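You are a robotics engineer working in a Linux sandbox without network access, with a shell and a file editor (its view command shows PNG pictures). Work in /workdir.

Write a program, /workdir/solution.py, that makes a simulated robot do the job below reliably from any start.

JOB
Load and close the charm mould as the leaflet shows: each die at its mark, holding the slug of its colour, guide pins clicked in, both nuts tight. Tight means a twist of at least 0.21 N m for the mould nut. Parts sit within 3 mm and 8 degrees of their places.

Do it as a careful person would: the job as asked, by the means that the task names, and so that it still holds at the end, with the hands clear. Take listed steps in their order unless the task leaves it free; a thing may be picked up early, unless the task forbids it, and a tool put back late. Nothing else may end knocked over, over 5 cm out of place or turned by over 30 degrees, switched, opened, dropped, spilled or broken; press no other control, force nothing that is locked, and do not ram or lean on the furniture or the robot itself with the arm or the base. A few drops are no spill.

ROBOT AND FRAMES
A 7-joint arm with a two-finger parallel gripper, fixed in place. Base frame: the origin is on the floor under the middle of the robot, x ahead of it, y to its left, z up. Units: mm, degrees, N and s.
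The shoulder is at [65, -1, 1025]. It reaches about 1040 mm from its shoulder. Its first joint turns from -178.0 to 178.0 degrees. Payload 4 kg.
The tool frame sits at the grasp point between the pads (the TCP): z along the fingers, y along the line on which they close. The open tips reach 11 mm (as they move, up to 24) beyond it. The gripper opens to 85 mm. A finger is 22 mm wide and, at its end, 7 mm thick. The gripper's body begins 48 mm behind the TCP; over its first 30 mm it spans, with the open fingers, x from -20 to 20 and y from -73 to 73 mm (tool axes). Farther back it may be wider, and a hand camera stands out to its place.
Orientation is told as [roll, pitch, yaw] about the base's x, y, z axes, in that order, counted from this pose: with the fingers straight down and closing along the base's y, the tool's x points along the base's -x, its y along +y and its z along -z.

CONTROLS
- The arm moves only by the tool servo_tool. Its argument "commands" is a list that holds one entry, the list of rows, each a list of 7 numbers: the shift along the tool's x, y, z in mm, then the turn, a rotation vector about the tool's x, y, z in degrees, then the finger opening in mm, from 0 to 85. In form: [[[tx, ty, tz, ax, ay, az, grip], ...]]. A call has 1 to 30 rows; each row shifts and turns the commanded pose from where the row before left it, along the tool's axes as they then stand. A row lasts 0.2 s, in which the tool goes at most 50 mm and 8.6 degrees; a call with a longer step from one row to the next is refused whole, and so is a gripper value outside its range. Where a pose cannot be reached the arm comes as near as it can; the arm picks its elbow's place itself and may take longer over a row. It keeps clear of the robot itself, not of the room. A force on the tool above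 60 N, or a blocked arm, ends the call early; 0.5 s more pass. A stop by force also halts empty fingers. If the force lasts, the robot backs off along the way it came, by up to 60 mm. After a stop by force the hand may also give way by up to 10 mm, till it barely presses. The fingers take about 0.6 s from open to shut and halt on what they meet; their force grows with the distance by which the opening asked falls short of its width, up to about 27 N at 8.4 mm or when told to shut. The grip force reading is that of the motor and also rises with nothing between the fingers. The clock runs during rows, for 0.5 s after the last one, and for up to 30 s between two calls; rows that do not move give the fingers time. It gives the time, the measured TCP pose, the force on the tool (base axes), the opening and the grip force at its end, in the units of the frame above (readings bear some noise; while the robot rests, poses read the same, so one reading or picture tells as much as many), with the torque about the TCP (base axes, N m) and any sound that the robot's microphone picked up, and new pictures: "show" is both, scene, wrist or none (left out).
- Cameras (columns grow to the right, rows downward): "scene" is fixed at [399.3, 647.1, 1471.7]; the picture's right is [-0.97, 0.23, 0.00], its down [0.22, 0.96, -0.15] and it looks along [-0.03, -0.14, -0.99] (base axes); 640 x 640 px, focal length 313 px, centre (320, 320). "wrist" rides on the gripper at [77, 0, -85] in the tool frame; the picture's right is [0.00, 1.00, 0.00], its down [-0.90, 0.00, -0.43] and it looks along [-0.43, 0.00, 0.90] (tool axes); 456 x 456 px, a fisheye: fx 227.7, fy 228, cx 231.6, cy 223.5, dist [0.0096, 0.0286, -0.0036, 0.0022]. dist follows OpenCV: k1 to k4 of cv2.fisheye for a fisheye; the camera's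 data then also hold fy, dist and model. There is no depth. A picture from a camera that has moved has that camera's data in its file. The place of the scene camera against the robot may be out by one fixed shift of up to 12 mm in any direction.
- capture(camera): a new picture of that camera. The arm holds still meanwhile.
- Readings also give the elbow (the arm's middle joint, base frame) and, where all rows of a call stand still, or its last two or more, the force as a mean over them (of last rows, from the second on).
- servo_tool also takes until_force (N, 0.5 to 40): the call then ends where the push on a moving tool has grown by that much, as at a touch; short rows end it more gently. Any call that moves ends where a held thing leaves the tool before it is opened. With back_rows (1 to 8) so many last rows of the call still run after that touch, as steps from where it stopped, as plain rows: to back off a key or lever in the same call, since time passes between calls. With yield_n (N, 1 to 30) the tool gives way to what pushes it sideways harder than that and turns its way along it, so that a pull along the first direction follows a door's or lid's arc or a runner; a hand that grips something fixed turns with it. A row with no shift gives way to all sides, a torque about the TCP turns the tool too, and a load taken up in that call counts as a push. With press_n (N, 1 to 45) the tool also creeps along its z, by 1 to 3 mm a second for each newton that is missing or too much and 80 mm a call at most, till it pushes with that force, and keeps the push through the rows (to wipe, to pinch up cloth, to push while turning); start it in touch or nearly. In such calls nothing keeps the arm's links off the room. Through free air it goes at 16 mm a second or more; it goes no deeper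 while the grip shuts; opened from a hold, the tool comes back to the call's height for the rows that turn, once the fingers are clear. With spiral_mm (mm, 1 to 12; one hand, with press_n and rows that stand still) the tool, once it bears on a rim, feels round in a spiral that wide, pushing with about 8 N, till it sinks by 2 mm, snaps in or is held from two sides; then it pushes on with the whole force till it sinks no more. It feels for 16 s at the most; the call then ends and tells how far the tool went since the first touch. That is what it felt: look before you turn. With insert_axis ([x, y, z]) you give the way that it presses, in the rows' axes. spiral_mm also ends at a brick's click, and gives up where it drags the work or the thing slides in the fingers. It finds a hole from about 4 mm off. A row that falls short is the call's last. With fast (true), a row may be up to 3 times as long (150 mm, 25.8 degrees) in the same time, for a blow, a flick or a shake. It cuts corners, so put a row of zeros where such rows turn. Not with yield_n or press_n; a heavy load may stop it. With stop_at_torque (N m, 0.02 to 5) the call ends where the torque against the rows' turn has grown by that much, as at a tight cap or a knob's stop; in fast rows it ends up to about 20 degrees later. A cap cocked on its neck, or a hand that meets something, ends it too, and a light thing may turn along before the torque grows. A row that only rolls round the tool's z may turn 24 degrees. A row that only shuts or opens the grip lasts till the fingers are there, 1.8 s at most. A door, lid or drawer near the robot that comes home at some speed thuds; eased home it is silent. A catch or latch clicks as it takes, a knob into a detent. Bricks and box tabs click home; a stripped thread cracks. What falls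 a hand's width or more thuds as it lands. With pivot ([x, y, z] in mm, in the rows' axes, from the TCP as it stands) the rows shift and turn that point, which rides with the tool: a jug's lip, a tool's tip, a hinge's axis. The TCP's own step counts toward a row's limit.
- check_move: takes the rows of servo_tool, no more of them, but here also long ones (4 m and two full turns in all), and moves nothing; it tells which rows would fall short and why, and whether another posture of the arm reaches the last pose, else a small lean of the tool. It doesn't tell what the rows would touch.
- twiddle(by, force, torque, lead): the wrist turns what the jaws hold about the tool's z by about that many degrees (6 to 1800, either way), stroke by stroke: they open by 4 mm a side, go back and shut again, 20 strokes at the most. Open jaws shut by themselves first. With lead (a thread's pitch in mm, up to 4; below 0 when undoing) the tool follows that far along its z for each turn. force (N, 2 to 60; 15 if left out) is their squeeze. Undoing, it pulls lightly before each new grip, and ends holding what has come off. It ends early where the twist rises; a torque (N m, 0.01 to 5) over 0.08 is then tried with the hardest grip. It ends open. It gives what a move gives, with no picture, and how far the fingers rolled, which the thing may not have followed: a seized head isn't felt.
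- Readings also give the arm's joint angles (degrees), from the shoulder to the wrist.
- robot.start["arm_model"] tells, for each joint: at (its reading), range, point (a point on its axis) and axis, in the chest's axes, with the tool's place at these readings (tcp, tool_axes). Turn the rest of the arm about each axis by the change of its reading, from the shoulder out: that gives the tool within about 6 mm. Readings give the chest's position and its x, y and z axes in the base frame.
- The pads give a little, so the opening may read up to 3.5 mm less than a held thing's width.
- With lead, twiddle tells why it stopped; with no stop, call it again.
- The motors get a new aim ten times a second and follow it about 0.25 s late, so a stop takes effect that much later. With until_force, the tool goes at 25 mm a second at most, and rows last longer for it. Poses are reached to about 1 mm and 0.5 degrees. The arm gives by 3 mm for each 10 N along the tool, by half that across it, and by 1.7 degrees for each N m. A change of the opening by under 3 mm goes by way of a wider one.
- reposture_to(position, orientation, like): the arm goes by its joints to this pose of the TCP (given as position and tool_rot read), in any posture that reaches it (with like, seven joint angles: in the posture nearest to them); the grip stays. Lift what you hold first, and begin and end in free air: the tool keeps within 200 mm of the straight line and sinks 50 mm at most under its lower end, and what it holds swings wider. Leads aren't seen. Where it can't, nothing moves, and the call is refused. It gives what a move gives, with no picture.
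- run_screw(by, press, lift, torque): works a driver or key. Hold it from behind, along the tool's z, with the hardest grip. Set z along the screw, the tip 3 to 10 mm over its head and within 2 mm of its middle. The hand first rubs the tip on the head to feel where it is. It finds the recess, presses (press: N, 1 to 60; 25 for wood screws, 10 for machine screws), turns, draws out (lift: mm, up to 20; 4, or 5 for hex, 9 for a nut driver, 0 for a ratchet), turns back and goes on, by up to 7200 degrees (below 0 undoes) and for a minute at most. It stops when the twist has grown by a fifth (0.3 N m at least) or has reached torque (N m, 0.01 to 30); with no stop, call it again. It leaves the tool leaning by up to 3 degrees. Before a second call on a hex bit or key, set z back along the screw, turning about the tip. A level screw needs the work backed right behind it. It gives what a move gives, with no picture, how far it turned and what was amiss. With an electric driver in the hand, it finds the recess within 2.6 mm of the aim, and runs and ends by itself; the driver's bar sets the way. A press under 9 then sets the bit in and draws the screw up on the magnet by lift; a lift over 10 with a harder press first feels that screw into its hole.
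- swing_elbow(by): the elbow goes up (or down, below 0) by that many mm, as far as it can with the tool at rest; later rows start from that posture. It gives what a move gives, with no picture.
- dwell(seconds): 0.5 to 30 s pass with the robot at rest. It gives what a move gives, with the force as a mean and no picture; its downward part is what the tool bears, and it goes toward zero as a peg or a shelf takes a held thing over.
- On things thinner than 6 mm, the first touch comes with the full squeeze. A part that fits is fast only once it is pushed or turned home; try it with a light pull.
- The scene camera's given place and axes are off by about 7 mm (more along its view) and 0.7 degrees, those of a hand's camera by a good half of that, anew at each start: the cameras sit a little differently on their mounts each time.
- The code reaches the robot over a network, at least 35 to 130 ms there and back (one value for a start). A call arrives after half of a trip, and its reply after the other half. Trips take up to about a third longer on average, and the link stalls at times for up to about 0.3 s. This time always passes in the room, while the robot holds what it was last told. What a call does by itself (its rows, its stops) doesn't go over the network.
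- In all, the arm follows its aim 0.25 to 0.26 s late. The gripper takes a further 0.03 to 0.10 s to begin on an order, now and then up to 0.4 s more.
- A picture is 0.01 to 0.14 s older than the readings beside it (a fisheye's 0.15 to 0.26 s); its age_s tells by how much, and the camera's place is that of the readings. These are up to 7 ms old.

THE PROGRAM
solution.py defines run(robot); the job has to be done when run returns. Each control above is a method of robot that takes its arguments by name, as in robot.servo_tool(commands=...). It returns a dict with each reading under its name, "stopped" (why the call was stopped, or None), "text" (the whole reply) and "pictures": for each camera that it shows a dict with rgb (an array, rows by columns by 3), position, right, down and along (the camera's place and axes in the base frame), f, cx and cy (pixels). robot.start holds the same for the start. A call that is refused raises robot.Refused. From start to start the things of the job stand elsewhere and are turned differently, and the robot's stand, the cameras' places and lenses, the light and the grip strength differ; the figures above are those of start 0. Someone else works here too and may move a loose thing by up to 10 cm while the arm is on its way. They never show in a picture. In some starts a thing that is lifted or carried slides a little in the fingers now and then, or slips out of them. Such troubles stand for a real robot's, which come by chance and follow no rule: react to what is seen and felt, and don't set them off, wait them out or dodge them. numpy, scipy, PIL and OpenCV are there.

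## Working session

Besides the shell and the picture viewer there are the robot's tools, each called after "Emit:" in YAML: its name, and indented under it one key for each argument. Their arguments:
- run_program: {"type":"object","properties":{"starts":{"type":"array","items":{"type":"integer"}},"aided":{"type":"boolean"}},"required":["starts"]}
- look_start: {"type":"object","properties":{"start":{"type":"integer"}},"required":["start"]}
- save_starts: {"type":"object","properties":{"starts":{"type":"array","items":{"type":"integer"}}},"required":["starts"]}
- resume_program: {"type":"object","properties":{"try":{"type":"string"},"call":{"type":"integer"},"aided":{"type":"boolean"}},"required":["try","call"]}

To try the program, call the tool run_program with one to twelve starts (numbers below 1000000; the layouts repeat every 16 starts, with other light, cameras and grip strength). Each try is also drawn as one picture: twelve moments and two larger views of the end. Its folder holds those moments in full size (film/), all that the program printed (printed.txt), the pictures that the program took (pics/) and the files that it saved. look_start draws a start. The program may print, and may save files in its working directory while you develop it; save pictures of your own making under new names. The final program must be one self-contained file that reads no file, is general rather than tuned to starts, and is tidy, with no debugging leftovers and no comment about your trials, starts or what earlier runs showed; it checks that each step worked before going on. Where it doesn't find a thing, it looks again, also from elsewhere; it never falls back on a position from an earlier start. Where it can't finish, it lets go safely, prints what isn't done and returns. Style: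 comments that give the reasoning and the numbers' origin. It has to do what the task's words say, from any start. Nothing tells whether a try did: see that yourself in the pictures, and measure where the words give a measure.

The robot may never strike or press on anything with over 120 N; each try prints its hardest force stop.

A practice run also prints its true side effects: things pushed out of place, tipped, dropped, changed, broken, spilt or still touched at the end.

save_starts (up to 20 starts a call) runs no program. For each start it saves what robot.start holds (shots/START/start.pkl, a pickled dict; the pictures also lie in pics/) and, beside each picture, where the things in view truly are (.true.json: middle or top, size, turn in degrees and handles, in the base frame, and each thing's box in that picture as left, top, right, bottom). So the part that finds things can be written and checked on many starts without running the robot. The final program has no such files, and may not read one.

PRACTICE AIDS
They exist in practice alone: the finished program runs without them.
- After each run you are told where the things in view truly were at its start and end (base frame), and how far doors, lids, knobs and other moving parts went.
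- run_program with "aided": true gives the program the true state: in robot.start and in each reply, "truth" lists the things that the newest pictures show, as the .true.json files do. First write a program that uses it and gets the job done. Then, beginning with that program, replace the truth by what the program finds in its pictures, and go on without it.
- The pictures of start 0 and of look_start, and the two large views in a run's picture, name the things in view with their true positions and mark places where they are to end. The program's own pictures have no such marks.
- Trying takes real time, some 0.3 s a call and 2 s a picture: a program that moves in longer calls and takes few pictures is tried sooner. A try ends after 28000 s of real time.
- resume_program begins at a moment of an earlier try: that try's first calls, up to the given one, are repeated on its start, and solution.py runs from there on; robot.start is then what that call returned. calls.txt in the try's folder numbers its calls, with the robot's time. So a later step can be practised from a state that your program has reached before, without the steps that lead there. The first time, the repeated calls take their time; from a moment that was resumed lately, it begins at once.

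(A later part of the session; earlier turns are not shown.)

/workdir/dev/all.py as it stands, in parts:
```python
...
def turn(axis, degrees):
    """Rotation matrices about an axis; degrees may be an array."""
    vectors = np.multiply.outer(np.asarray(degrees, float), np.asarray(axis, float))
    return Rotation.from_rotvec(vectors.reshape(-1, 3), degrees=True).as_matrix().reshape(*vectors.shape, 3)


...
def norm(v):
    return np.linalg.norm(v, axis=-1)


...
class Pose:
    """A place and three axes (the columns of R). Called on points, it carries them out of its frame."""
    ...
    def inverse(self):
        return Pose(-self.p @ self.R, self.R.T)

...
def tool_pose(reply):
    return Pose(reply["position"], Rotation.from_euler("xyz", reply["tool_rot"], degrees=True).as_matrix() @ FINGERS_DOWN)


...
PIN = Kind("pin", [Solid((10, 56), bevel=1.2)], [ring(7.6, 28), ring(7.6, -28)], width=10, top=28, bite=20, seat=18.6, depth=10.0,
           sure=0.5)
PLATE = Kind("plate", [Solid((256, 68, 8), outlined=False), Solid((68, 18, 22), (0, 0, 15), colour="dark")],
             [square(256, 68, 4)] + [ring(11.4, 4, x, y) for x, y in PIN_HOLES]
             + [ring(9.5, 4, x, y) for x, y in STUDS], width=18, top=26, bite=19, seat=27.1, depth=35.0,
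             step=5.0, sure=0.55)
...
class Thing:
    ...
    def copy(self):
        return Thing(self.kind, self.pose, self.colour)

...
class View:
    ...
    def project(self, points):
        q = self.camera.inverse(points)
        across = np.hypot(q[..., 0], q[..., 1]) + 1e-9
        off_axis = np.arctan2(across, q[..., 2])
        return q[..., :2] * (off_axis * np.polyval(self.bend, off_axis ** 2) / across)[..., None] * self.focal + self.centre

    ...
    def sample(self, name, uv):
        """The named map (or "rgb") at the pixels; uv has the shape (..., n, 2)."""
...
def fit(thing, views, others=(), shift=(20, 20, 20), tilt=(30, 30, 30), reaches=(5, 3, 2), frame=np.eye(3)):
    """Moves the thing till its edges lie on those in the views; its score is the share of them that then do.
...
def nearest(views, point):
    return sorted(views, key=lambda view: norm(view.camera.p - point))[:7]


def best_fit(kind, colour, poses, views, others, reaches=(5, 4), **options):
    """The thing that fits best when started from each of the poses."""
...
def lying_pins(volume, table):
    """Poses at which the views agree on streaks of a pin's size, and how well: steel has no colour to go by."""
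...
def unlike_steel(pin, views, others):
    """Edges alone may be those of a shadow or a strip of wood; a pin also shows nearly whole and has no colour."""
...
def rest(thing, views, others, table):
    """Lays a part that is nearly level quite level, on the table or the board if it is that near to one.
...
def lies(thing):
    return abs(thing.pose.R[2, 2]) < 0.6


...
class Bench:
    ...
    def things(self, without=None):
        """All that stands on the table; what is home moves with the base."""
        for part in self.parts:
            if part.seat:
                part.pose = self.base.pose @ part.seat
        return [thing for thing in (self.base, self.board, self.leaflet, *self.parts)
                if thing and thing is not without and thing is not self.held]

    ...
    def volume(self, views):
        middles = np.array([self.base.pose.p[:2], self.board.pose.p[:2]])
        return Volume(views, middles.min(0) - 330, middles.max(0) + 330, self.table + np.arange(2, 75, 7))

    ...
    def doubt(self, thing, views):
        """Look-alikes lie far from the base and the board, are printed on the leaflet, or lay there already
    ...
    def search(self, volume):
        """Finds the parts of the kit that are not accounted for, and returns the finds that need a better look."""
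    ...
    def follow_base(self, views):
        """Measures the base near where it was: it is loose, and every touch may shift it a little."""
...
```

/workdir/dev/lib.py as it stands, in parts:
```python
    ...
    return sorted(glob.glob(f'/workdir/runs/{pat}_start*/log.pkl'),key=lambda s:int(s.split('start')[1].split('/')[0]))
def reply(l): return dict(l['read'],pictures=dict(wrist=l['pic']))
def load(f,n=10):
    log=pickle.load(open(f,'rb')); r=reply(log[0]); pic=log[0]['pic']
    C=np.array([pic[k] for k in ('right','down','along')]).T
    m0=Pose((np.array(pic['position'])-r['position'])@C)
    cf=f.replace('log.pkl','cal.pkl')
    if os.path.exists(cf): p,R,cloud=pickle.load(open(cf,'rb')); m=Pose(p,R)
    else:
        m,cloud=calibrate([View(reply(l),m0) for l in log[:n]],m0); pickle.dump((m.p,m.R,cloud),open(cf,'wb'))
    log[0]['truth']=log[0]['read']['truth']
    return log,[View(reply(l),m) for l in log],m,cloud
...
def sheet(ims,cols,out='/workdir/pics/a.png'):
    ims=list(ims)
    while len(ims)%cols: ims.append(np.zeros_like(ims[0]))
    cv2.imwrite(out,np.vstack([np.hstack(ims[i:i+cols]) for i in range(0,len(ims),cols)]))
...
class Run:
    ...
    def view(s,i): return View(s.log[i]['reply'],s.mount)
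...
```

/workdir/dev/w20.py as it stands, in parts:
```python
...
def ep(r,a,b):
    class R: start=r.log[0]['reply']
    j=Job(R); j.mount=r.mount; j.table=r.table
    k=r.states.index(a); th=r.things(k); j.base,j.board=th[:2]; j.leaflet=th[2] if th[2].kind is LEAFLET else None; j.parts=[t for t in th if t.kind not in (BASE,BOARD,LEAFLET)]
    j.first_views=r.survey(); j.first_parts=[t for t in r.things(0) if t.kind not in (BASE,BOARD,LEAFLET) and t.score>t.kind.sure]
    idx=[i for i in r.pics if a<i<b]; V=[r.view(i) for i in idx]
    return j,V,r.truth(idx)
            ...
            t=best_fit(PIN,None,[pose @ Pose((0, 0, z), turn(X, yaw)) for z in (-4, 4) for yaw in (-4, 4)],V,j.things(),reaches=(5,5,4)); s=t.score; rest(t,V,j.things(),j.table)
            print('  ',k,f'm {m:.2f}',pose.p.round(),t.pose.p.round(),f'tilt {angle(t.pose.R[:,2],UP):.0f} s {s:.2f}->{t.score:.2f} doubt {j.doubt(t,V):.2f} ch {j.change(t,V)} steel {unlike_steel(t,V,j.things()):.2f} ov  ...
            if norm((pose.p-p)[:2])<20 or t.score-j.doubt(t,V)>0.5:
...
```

View /workdir/pics/a.png

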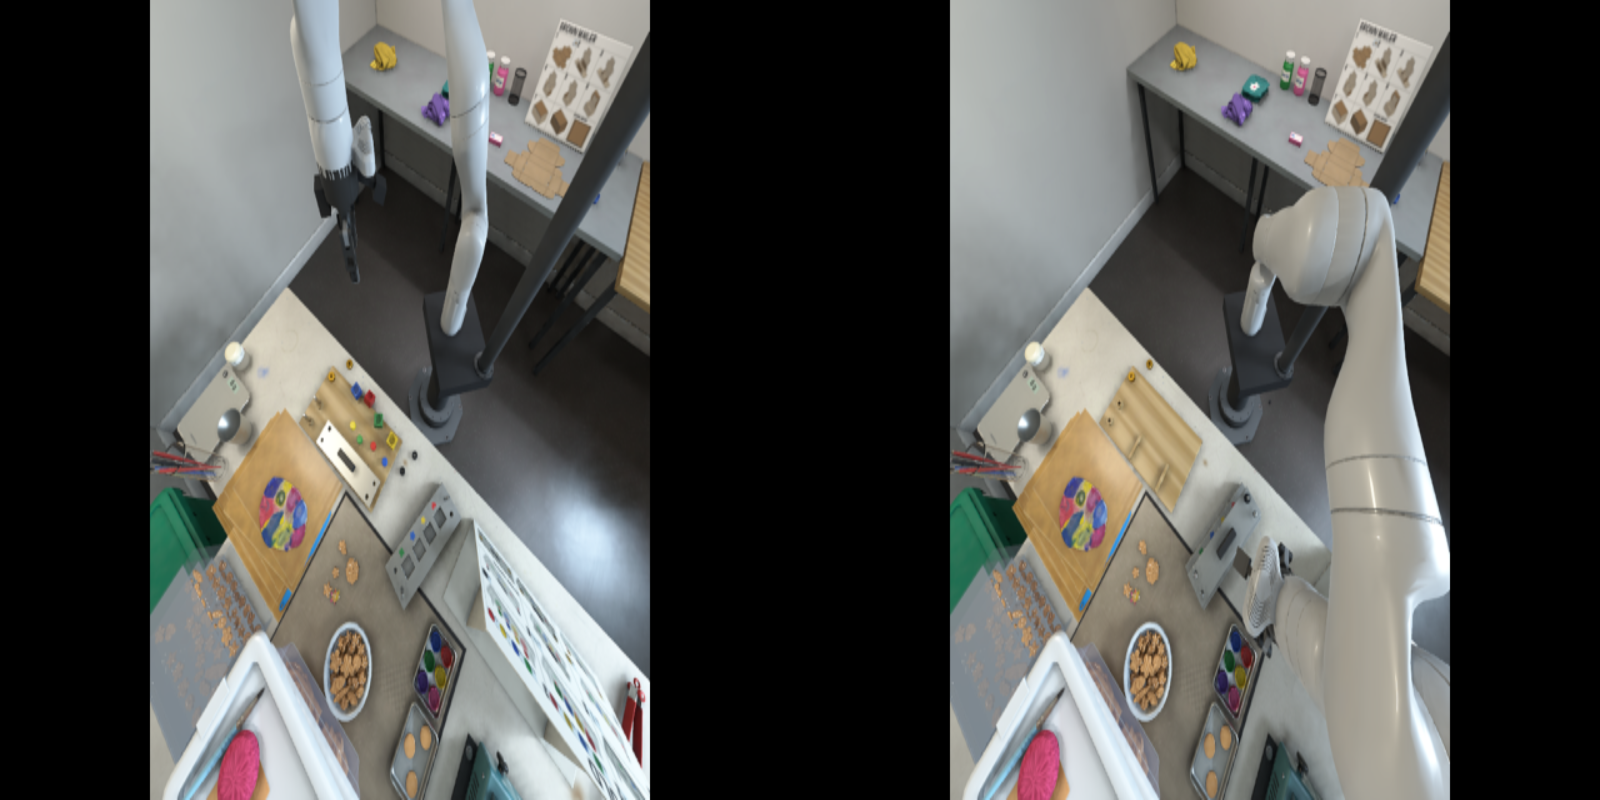

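```bash
cd /workdir/dev; python3 - <<'EOF'
from lib import *
r=Run('016_start108'); ims=[]
for i in r.pics:
    p=r.log[i]['reply']['position']
    if p[0]<120 and p[2]<1000:
        print(i,p,r.log[i]['reply']['tool_rot']); im=r.log[i]['reply']['pictures']['wrist']['rgb'][...,::-1].copy(); cv2.putText(im,str(i),(5,25),0,.8,(0,255,255),2); ims.append(cv2.resize(im,(380,380)))
sheet(ims[:12],4)
EOF
```

```text
326 [-33.9, 644.0, 860.6] [0.0, 0.3, -139.9]
327 [-63.8, 514.7, 861.3] [0.2, 0.3, -139.8]
328 [-42.9, 614.1, 891.8] [0.2, -25.0, -179.7]
332 [-182.9, 636.2, 874.7] [-0.1, 0.4, -160.4]
333 [-85.4, 589.3, 914.6] [-0.2, -24.5, -179.9]
334 [-86.2, 654.5, 875.0] [-0.1, 0.2, -160.2]
426 [99.4, 600.0, 888.7] [-0.2, 0.1, 160.2]
```

View /workdir/pics/a.png

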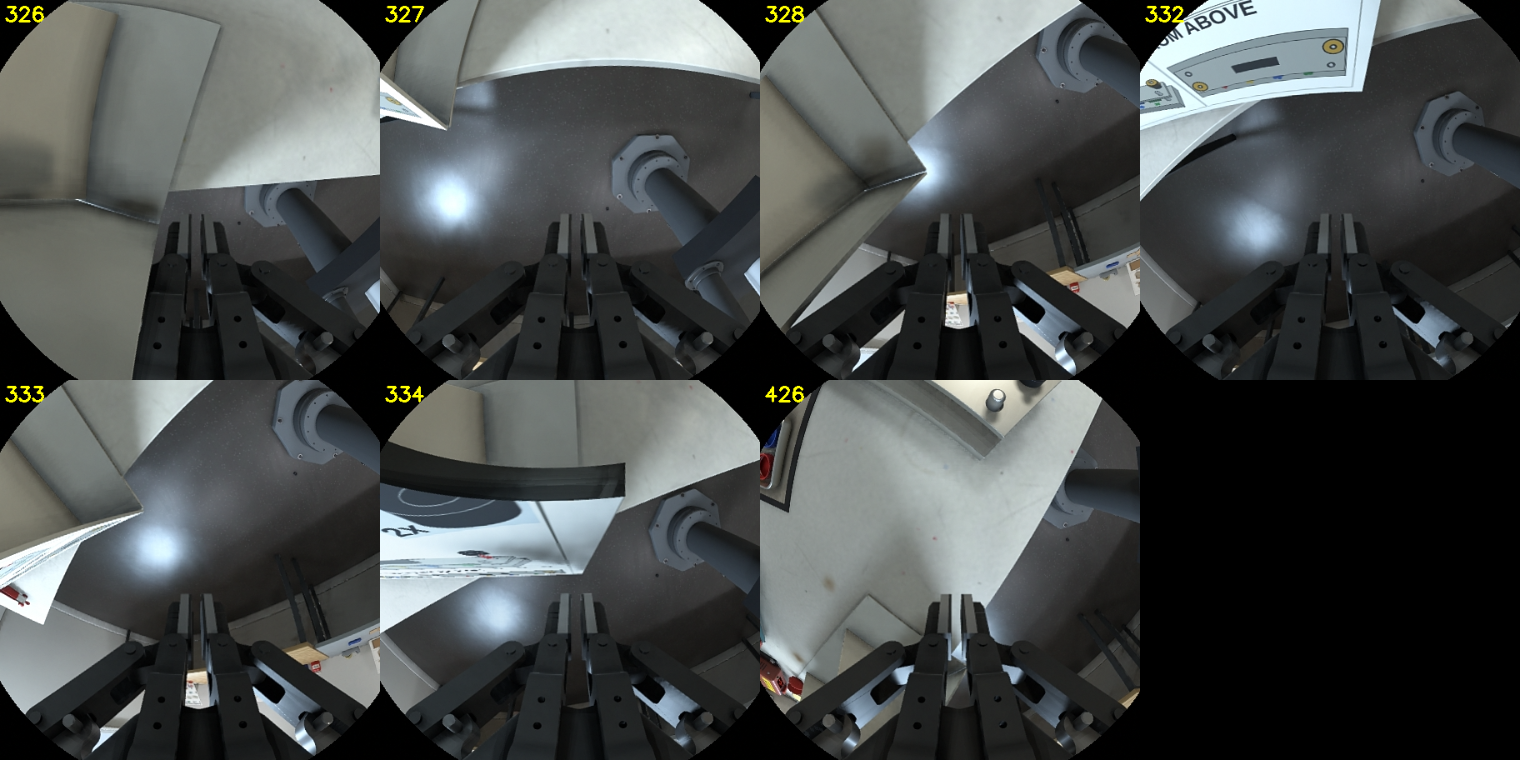

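```bash
cd /workdir/dev; cat > w21.py <<'EOF'
from w20 import *
def ch(j,thing,views):
    skin = thing.pose(thing.kind.skin[::len(thing.kind.skin) // 90]); o=[]
    for pair in itertools.product(j.first_views, views):
        if norm(pair[0].camera.p - pair[1].camera.p) < 12:
            seen = np.all([view.sample("clear", view.project(skin)) > 0.99 for view in pair], axis=0)
            then, now = (np.sqrt(np.abs(view.sample("rgb", view.project(skin)))) for view in pair)
            if seen.mean() > 0.7: d=norm(now - then)[seen]; o.append((d.mean(),np.percentile(d,85),d.std()))
    return np.median(o,0) if o else None
for name,es in [a.split(':',1) for a in sys.argv[1:]]:
  r=Run(name)
  for e in es.split(':'):
    a=int(e); b=r.states[r.states.index(a)+1] if a in r.states else None
    if b is None: a,b=r.states[1+2*a],r.states[2+2*a]
    j,V,T=ep(r,a,b); p=[t for t in T if t.kind is PIN and 45<t.tilt<135][0].pose.p
    j.parts=[t for t in j.parts if t.seat or t.kind is not PIN or not lies(t) and norm(t.pose.p-p)>60 and t.pose.p[2]<825]; j.follow_base(V)
    vol=j.volume(V); print(name,a,len(V))
    st=sorted(lying_pins(vol,j.table),key=lambda e:j.doubt(Thing(PIN,e[1]),V)-e[0])
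    for k,(m,pose) in enumerate(st):
        if k<8 or norm((pose.p-p)[:2])<12:
            t=best_fit(PIN,None,[pose @ Pose((0, 0, z), turn(X, yaw)) for z in (-4, 4) for yaw in (-4, 4)],V,j.things(),reaches=(5,5,4)); rest(t,V,j.things(),j.table)
            if t.score<0.45 and norm((pose.p-p)[:2])>12: continue
            vs=nearest(V,t.pose.p); R=t.pose.R
            sh=[fit(Thing(PIN,t.pose@Pose((0,0,z))),vs,j.things(),shift=(1,1,0.1),tilt=(1,1,1),reaches=(2,2),frame=R) for z in (-28,28)]
            print('  ',k,f'm {m:.2f}',t.pose.p.round(),f's {t.score:.2f} steel {unlike_steel(t,V,j.things()):.2f} run {max(sh)/t.score:.2f} {np.mean(sh)/t.score:.2f} ch',ch(j,t,V),'TRUE' if norm(t.pose.p-p)<10 else '')
EOF
(python3 w21.py 016_start103:160:189:219:303:392 > o1.txt 2>&1 & python3 w21.py 016_start99:1:2:4 015_start94:1:2 014_start78:3 > o2.txt 2>&1; wait); cat o1.txt o2.txt
python3 - <<'EOF'
import glob,re,collections
W=collections.defaultdict(list)
for f in glob.glob('/workdir/runs/01[3-6]*/dbg.txt'):
    L=open(f).read().split('\n')
    for k,l in enumerate(L):
        if l.startswith('> fetch'): n=l.split()[-3]
        if l.startswith('< fetch cpu'): W[n].append(float(re.search(r' w (\S+)',L[k-1])[1]))
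for n,w in W.items(): w=sorted(w); print(n,len(w),w[:6],w[-3:])
EOF
```

```text
016_start103 160 10
   0 m 0.67 [526. 492. 786.] s 0.55 steel 0.00 run 0.69 0.67 ch [0.2  0.31 0.1 ] TRUE
   1 m 0.47 [251. 724. 820.] s 0.50 steel 0.26 run 0.81 0.59 ch [0.2  0.39 0.14] 
   4 m 0.41 [252. 674. 802.] s 0.49 steel 0.38 run 0.71 0.61 ch [0.14 0.2  0.09] 
   5 m 0.41 [222. 690. 822.] s 0.60 steel 0.27 run 0.42 0.30 ch [0.17 0.33 0.13] 
   6 m 0.35 [228. 650. 814.] s 0.47 steel 0.24 run 0.96 0.79 ch [0.24 0.35 0.13] 
   7 m 0.33 [259. 430. 781.] s 0.63 steel 0.60 run 1.01 0.64 ch [0.2  0.33 0.13] 
016_start103 189 10
   0 m 0.71 [327. 431. 795.] s 0.55 steel 0.00 run 0.55 0.49 ch [0.21 0.37 0.11] TRUE
   1 m 0.48 [250. 720. 828.] s 0.53 steel 0.26 run 0.62 0.41 ch [0.21 0.39 0.16] 
   4 m 0.41 [223. 689. 829.] s 0.66 steel 0.26 run 0.38 0.30 ch [0.17 0.29 0.12] 
   5 m 0.35 [259. 431. 781.] s 0.54 steel 0.61 run 0.52 0.40 ch [0.2  0.34 0.13] 
016_start103 219 19
   0 m 0.87 [248. 890. 802.] s 0.49 steel 0.00 run 0.76 0.60 ch None 
   1 m 0.87 [214. 875. 797.] s 0.50 steel 0.00 run 0.80 0.77 ch None 
   2 m 0.74 [260. 926. 801.] s 0.60 steel 0.00 run 0.69 0.65 ch None 
   3 m 0.68 [188. 855. 802.] s 0.57 steel 0.05 run 0.76 0.69 ch None 
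   4 m 0.63 [242. 840. 795.] s 0.54 steel 0.00 run 0.98 0.83 ch None 
   5 m 0.62 [301. 773. 816.] s 0.50 steel 0.00 run 0.84 0.66 ch [0.11 0.22 0.09] TRUE
   6 m 0.60 [266. 870. 795.] s 0.46 steel 0.00 run 0.97 0.86 ch None 
016_start103 303 10
   0 m 0.71 [217. 872. 795.] s 0.60 steel 0.03 run 0.92 0.73 ch None 
   1 m 0.62 [237. 839. 800.] s 0.48 steel 0.00 run 0.97 0.80 ch None 
   2 m 0.63 [242. 896. 794.] s 0.59 steel 0.00 run 0.79 0.71 ch None 
   3 m 0.59 [245. 890. 804.] s 0.58 steel 0.00 run 0.93 0.79 ch None 
   4 m 0.61 [183. 850. 797.] s 0.51 steel 0.00 run 0.84 0.81 ch None 
   5 m 0.57 [200. 832. 811.] s 0.61 steel 0.00 run 1.01 0.86 ch None 
   6 m 0.55 [267. 879. 792.] s 0.56 steel 0.00 run 0.93 0.90 ch None 
   7 m 0.58 [186. 855. 792.] s 0.74 steel 0.00 run 0.80 0.69 ch None 
   38 m 0.50 [300. 774. 812.] s 0.66 steel 0.00 run 0.65 0.52 ch [0.12 0.23 0.1 ] TRUE
016_start103 392 16
   33 m 0.44 [300. 773. 814.] s 0.55 steel 0.01 run 0.76 0.67 ch [0.14 0.26 0.1 ] TRUE
016_start99 162 19
   4 m 0.50 [512. 402. 795.] s 0.69 steel 0.00 run 0.64 0.57 ch [0.21 0.3  0.09] TRUE
016_start99 195 19
   3 m 0.45 [514. 410. 795.] s 0.66 steel 0.00 run 0.78 0.67 ch [0.2  0.32 0.13] TRUE
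016_start99 240 10
   2 m 0.46 [514. 410. 795.] s 0.65 steel 0.00 run 0.85 0.71 ch [0.22 0.34 0.14] TRUE
015_start94 193 17
   0 m 0.68 [197. 424. 809.] s 0.61 steel 0.00 run 0.61 0.60 ch [0.33 0.54 0.2 ] TRUE
015_start94 219 17
   0 m 0.60 [198. 424. 809.] s 0.66 steel 0.00 run 0.71 0.65 ch [0.32 0.54 0.18] TRUE
   7 m 0.38 [307. 366. 781.] s 0.70 steel 0.51 run 0.91 0.63 ch [0.25 0.45 0.15] 
014_start78 260 10
   0 m 0.61 [481. 261. 794.] s 0.80 steel 0.00 run 0.40 0.39 ch [0.21 0.38 0.11] TRUE
   1 m 0.41 [219. 471. 808.] s 0.47 steel 0.44 run 0.76 0.54 ch [0.28 0.59 0.24] 
   2 m 0.40 [231. 519. 805.] s 0.59 steel 0.52 run 0.74 0.61 ch [0.34 0.49 0.17] 
   3 m 0.42 [250. 506. 802.] s 0.47 steel 0.26 run 0.89 0.78 ch [0.18 0.36 0.16] 
   4 m 0.39 [227. 567. 806.] s 0.54 steel 0.47 run 0.63 0.53 ch [0.26 0.44 0.17] 
   5 m 0.39 [255. 533. 811.] s 0.45 steel 0.35 run 0.98 0.79 ch [0.29 0.4  0.14] 
   7 m 0.41 [257. 536. 809.] s 0.48 steel 0.32 run 0.85 0.81 ch [0.28 0.39 0.13] 
die 102 [31.7, 31.7, 31.7, 31.7, 31.8, 31.8] [32.4, 32.5, 32.6]
slug 97 [20.0, 20.2, 20.2, 20.2, 20.2, 20.3] [21.1, 21.2, 21.2]
pin 50 [7.1, 9.1, 9.3, 9.3, 9.4, 9.4] [10.2, 10.2, 10.3]
plate 21 [17.7, 17.8, 17.8, 17.9, 17.9, 17.9] [18.3, 18.3, 18.4]
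collar 33 [18.2, 18.2, 18.3, 18.3, 18.3, 18.4] [20.1, 20.2, 20.4]
nut 28 [25.6, 25.7, 25.7, 25.8, 25.8, 25.9] [28.1, 28.2, 28.2]
```

```bash
cd /workdir/dev; cat > w22.py <<'EOF'
from w20 import *
r=Run('016_start108'); j,V,T=ep(r,r.states[7],r.states[8]); B=j.board.pose
g=np.dstack(np.meshgrid(np.arange(-200,200,.5),np.arange(-20,120,.5),14.5)); P=B(g); ims=[]
for v in V[3:9]:
    im=(np.clip(v.sample('rgb',v.project(P)),0,1)[...,::-1]*255).astype(np.uint8).copy()
    for x in range(-200,200,20): cv2.line(im,((x+200)*2,0),((x+200)*2,8 if x%100 else 280),(255,0,255),1)
    for y in range(-20,120,20): cv2.line(im,(0,(y+20)*2),(8 if y%100 else 800,(y+20)*2),(255,0,255),1)
    ims.append(im)
sheet(ims,2)
pl=[t for t in r.things(0) if t.kind is PLATE][0]; print((B.inverse@pl.pose).p)
EOF
python3 w22.py
```

```text
[-45.01  60.46  17.71]
```

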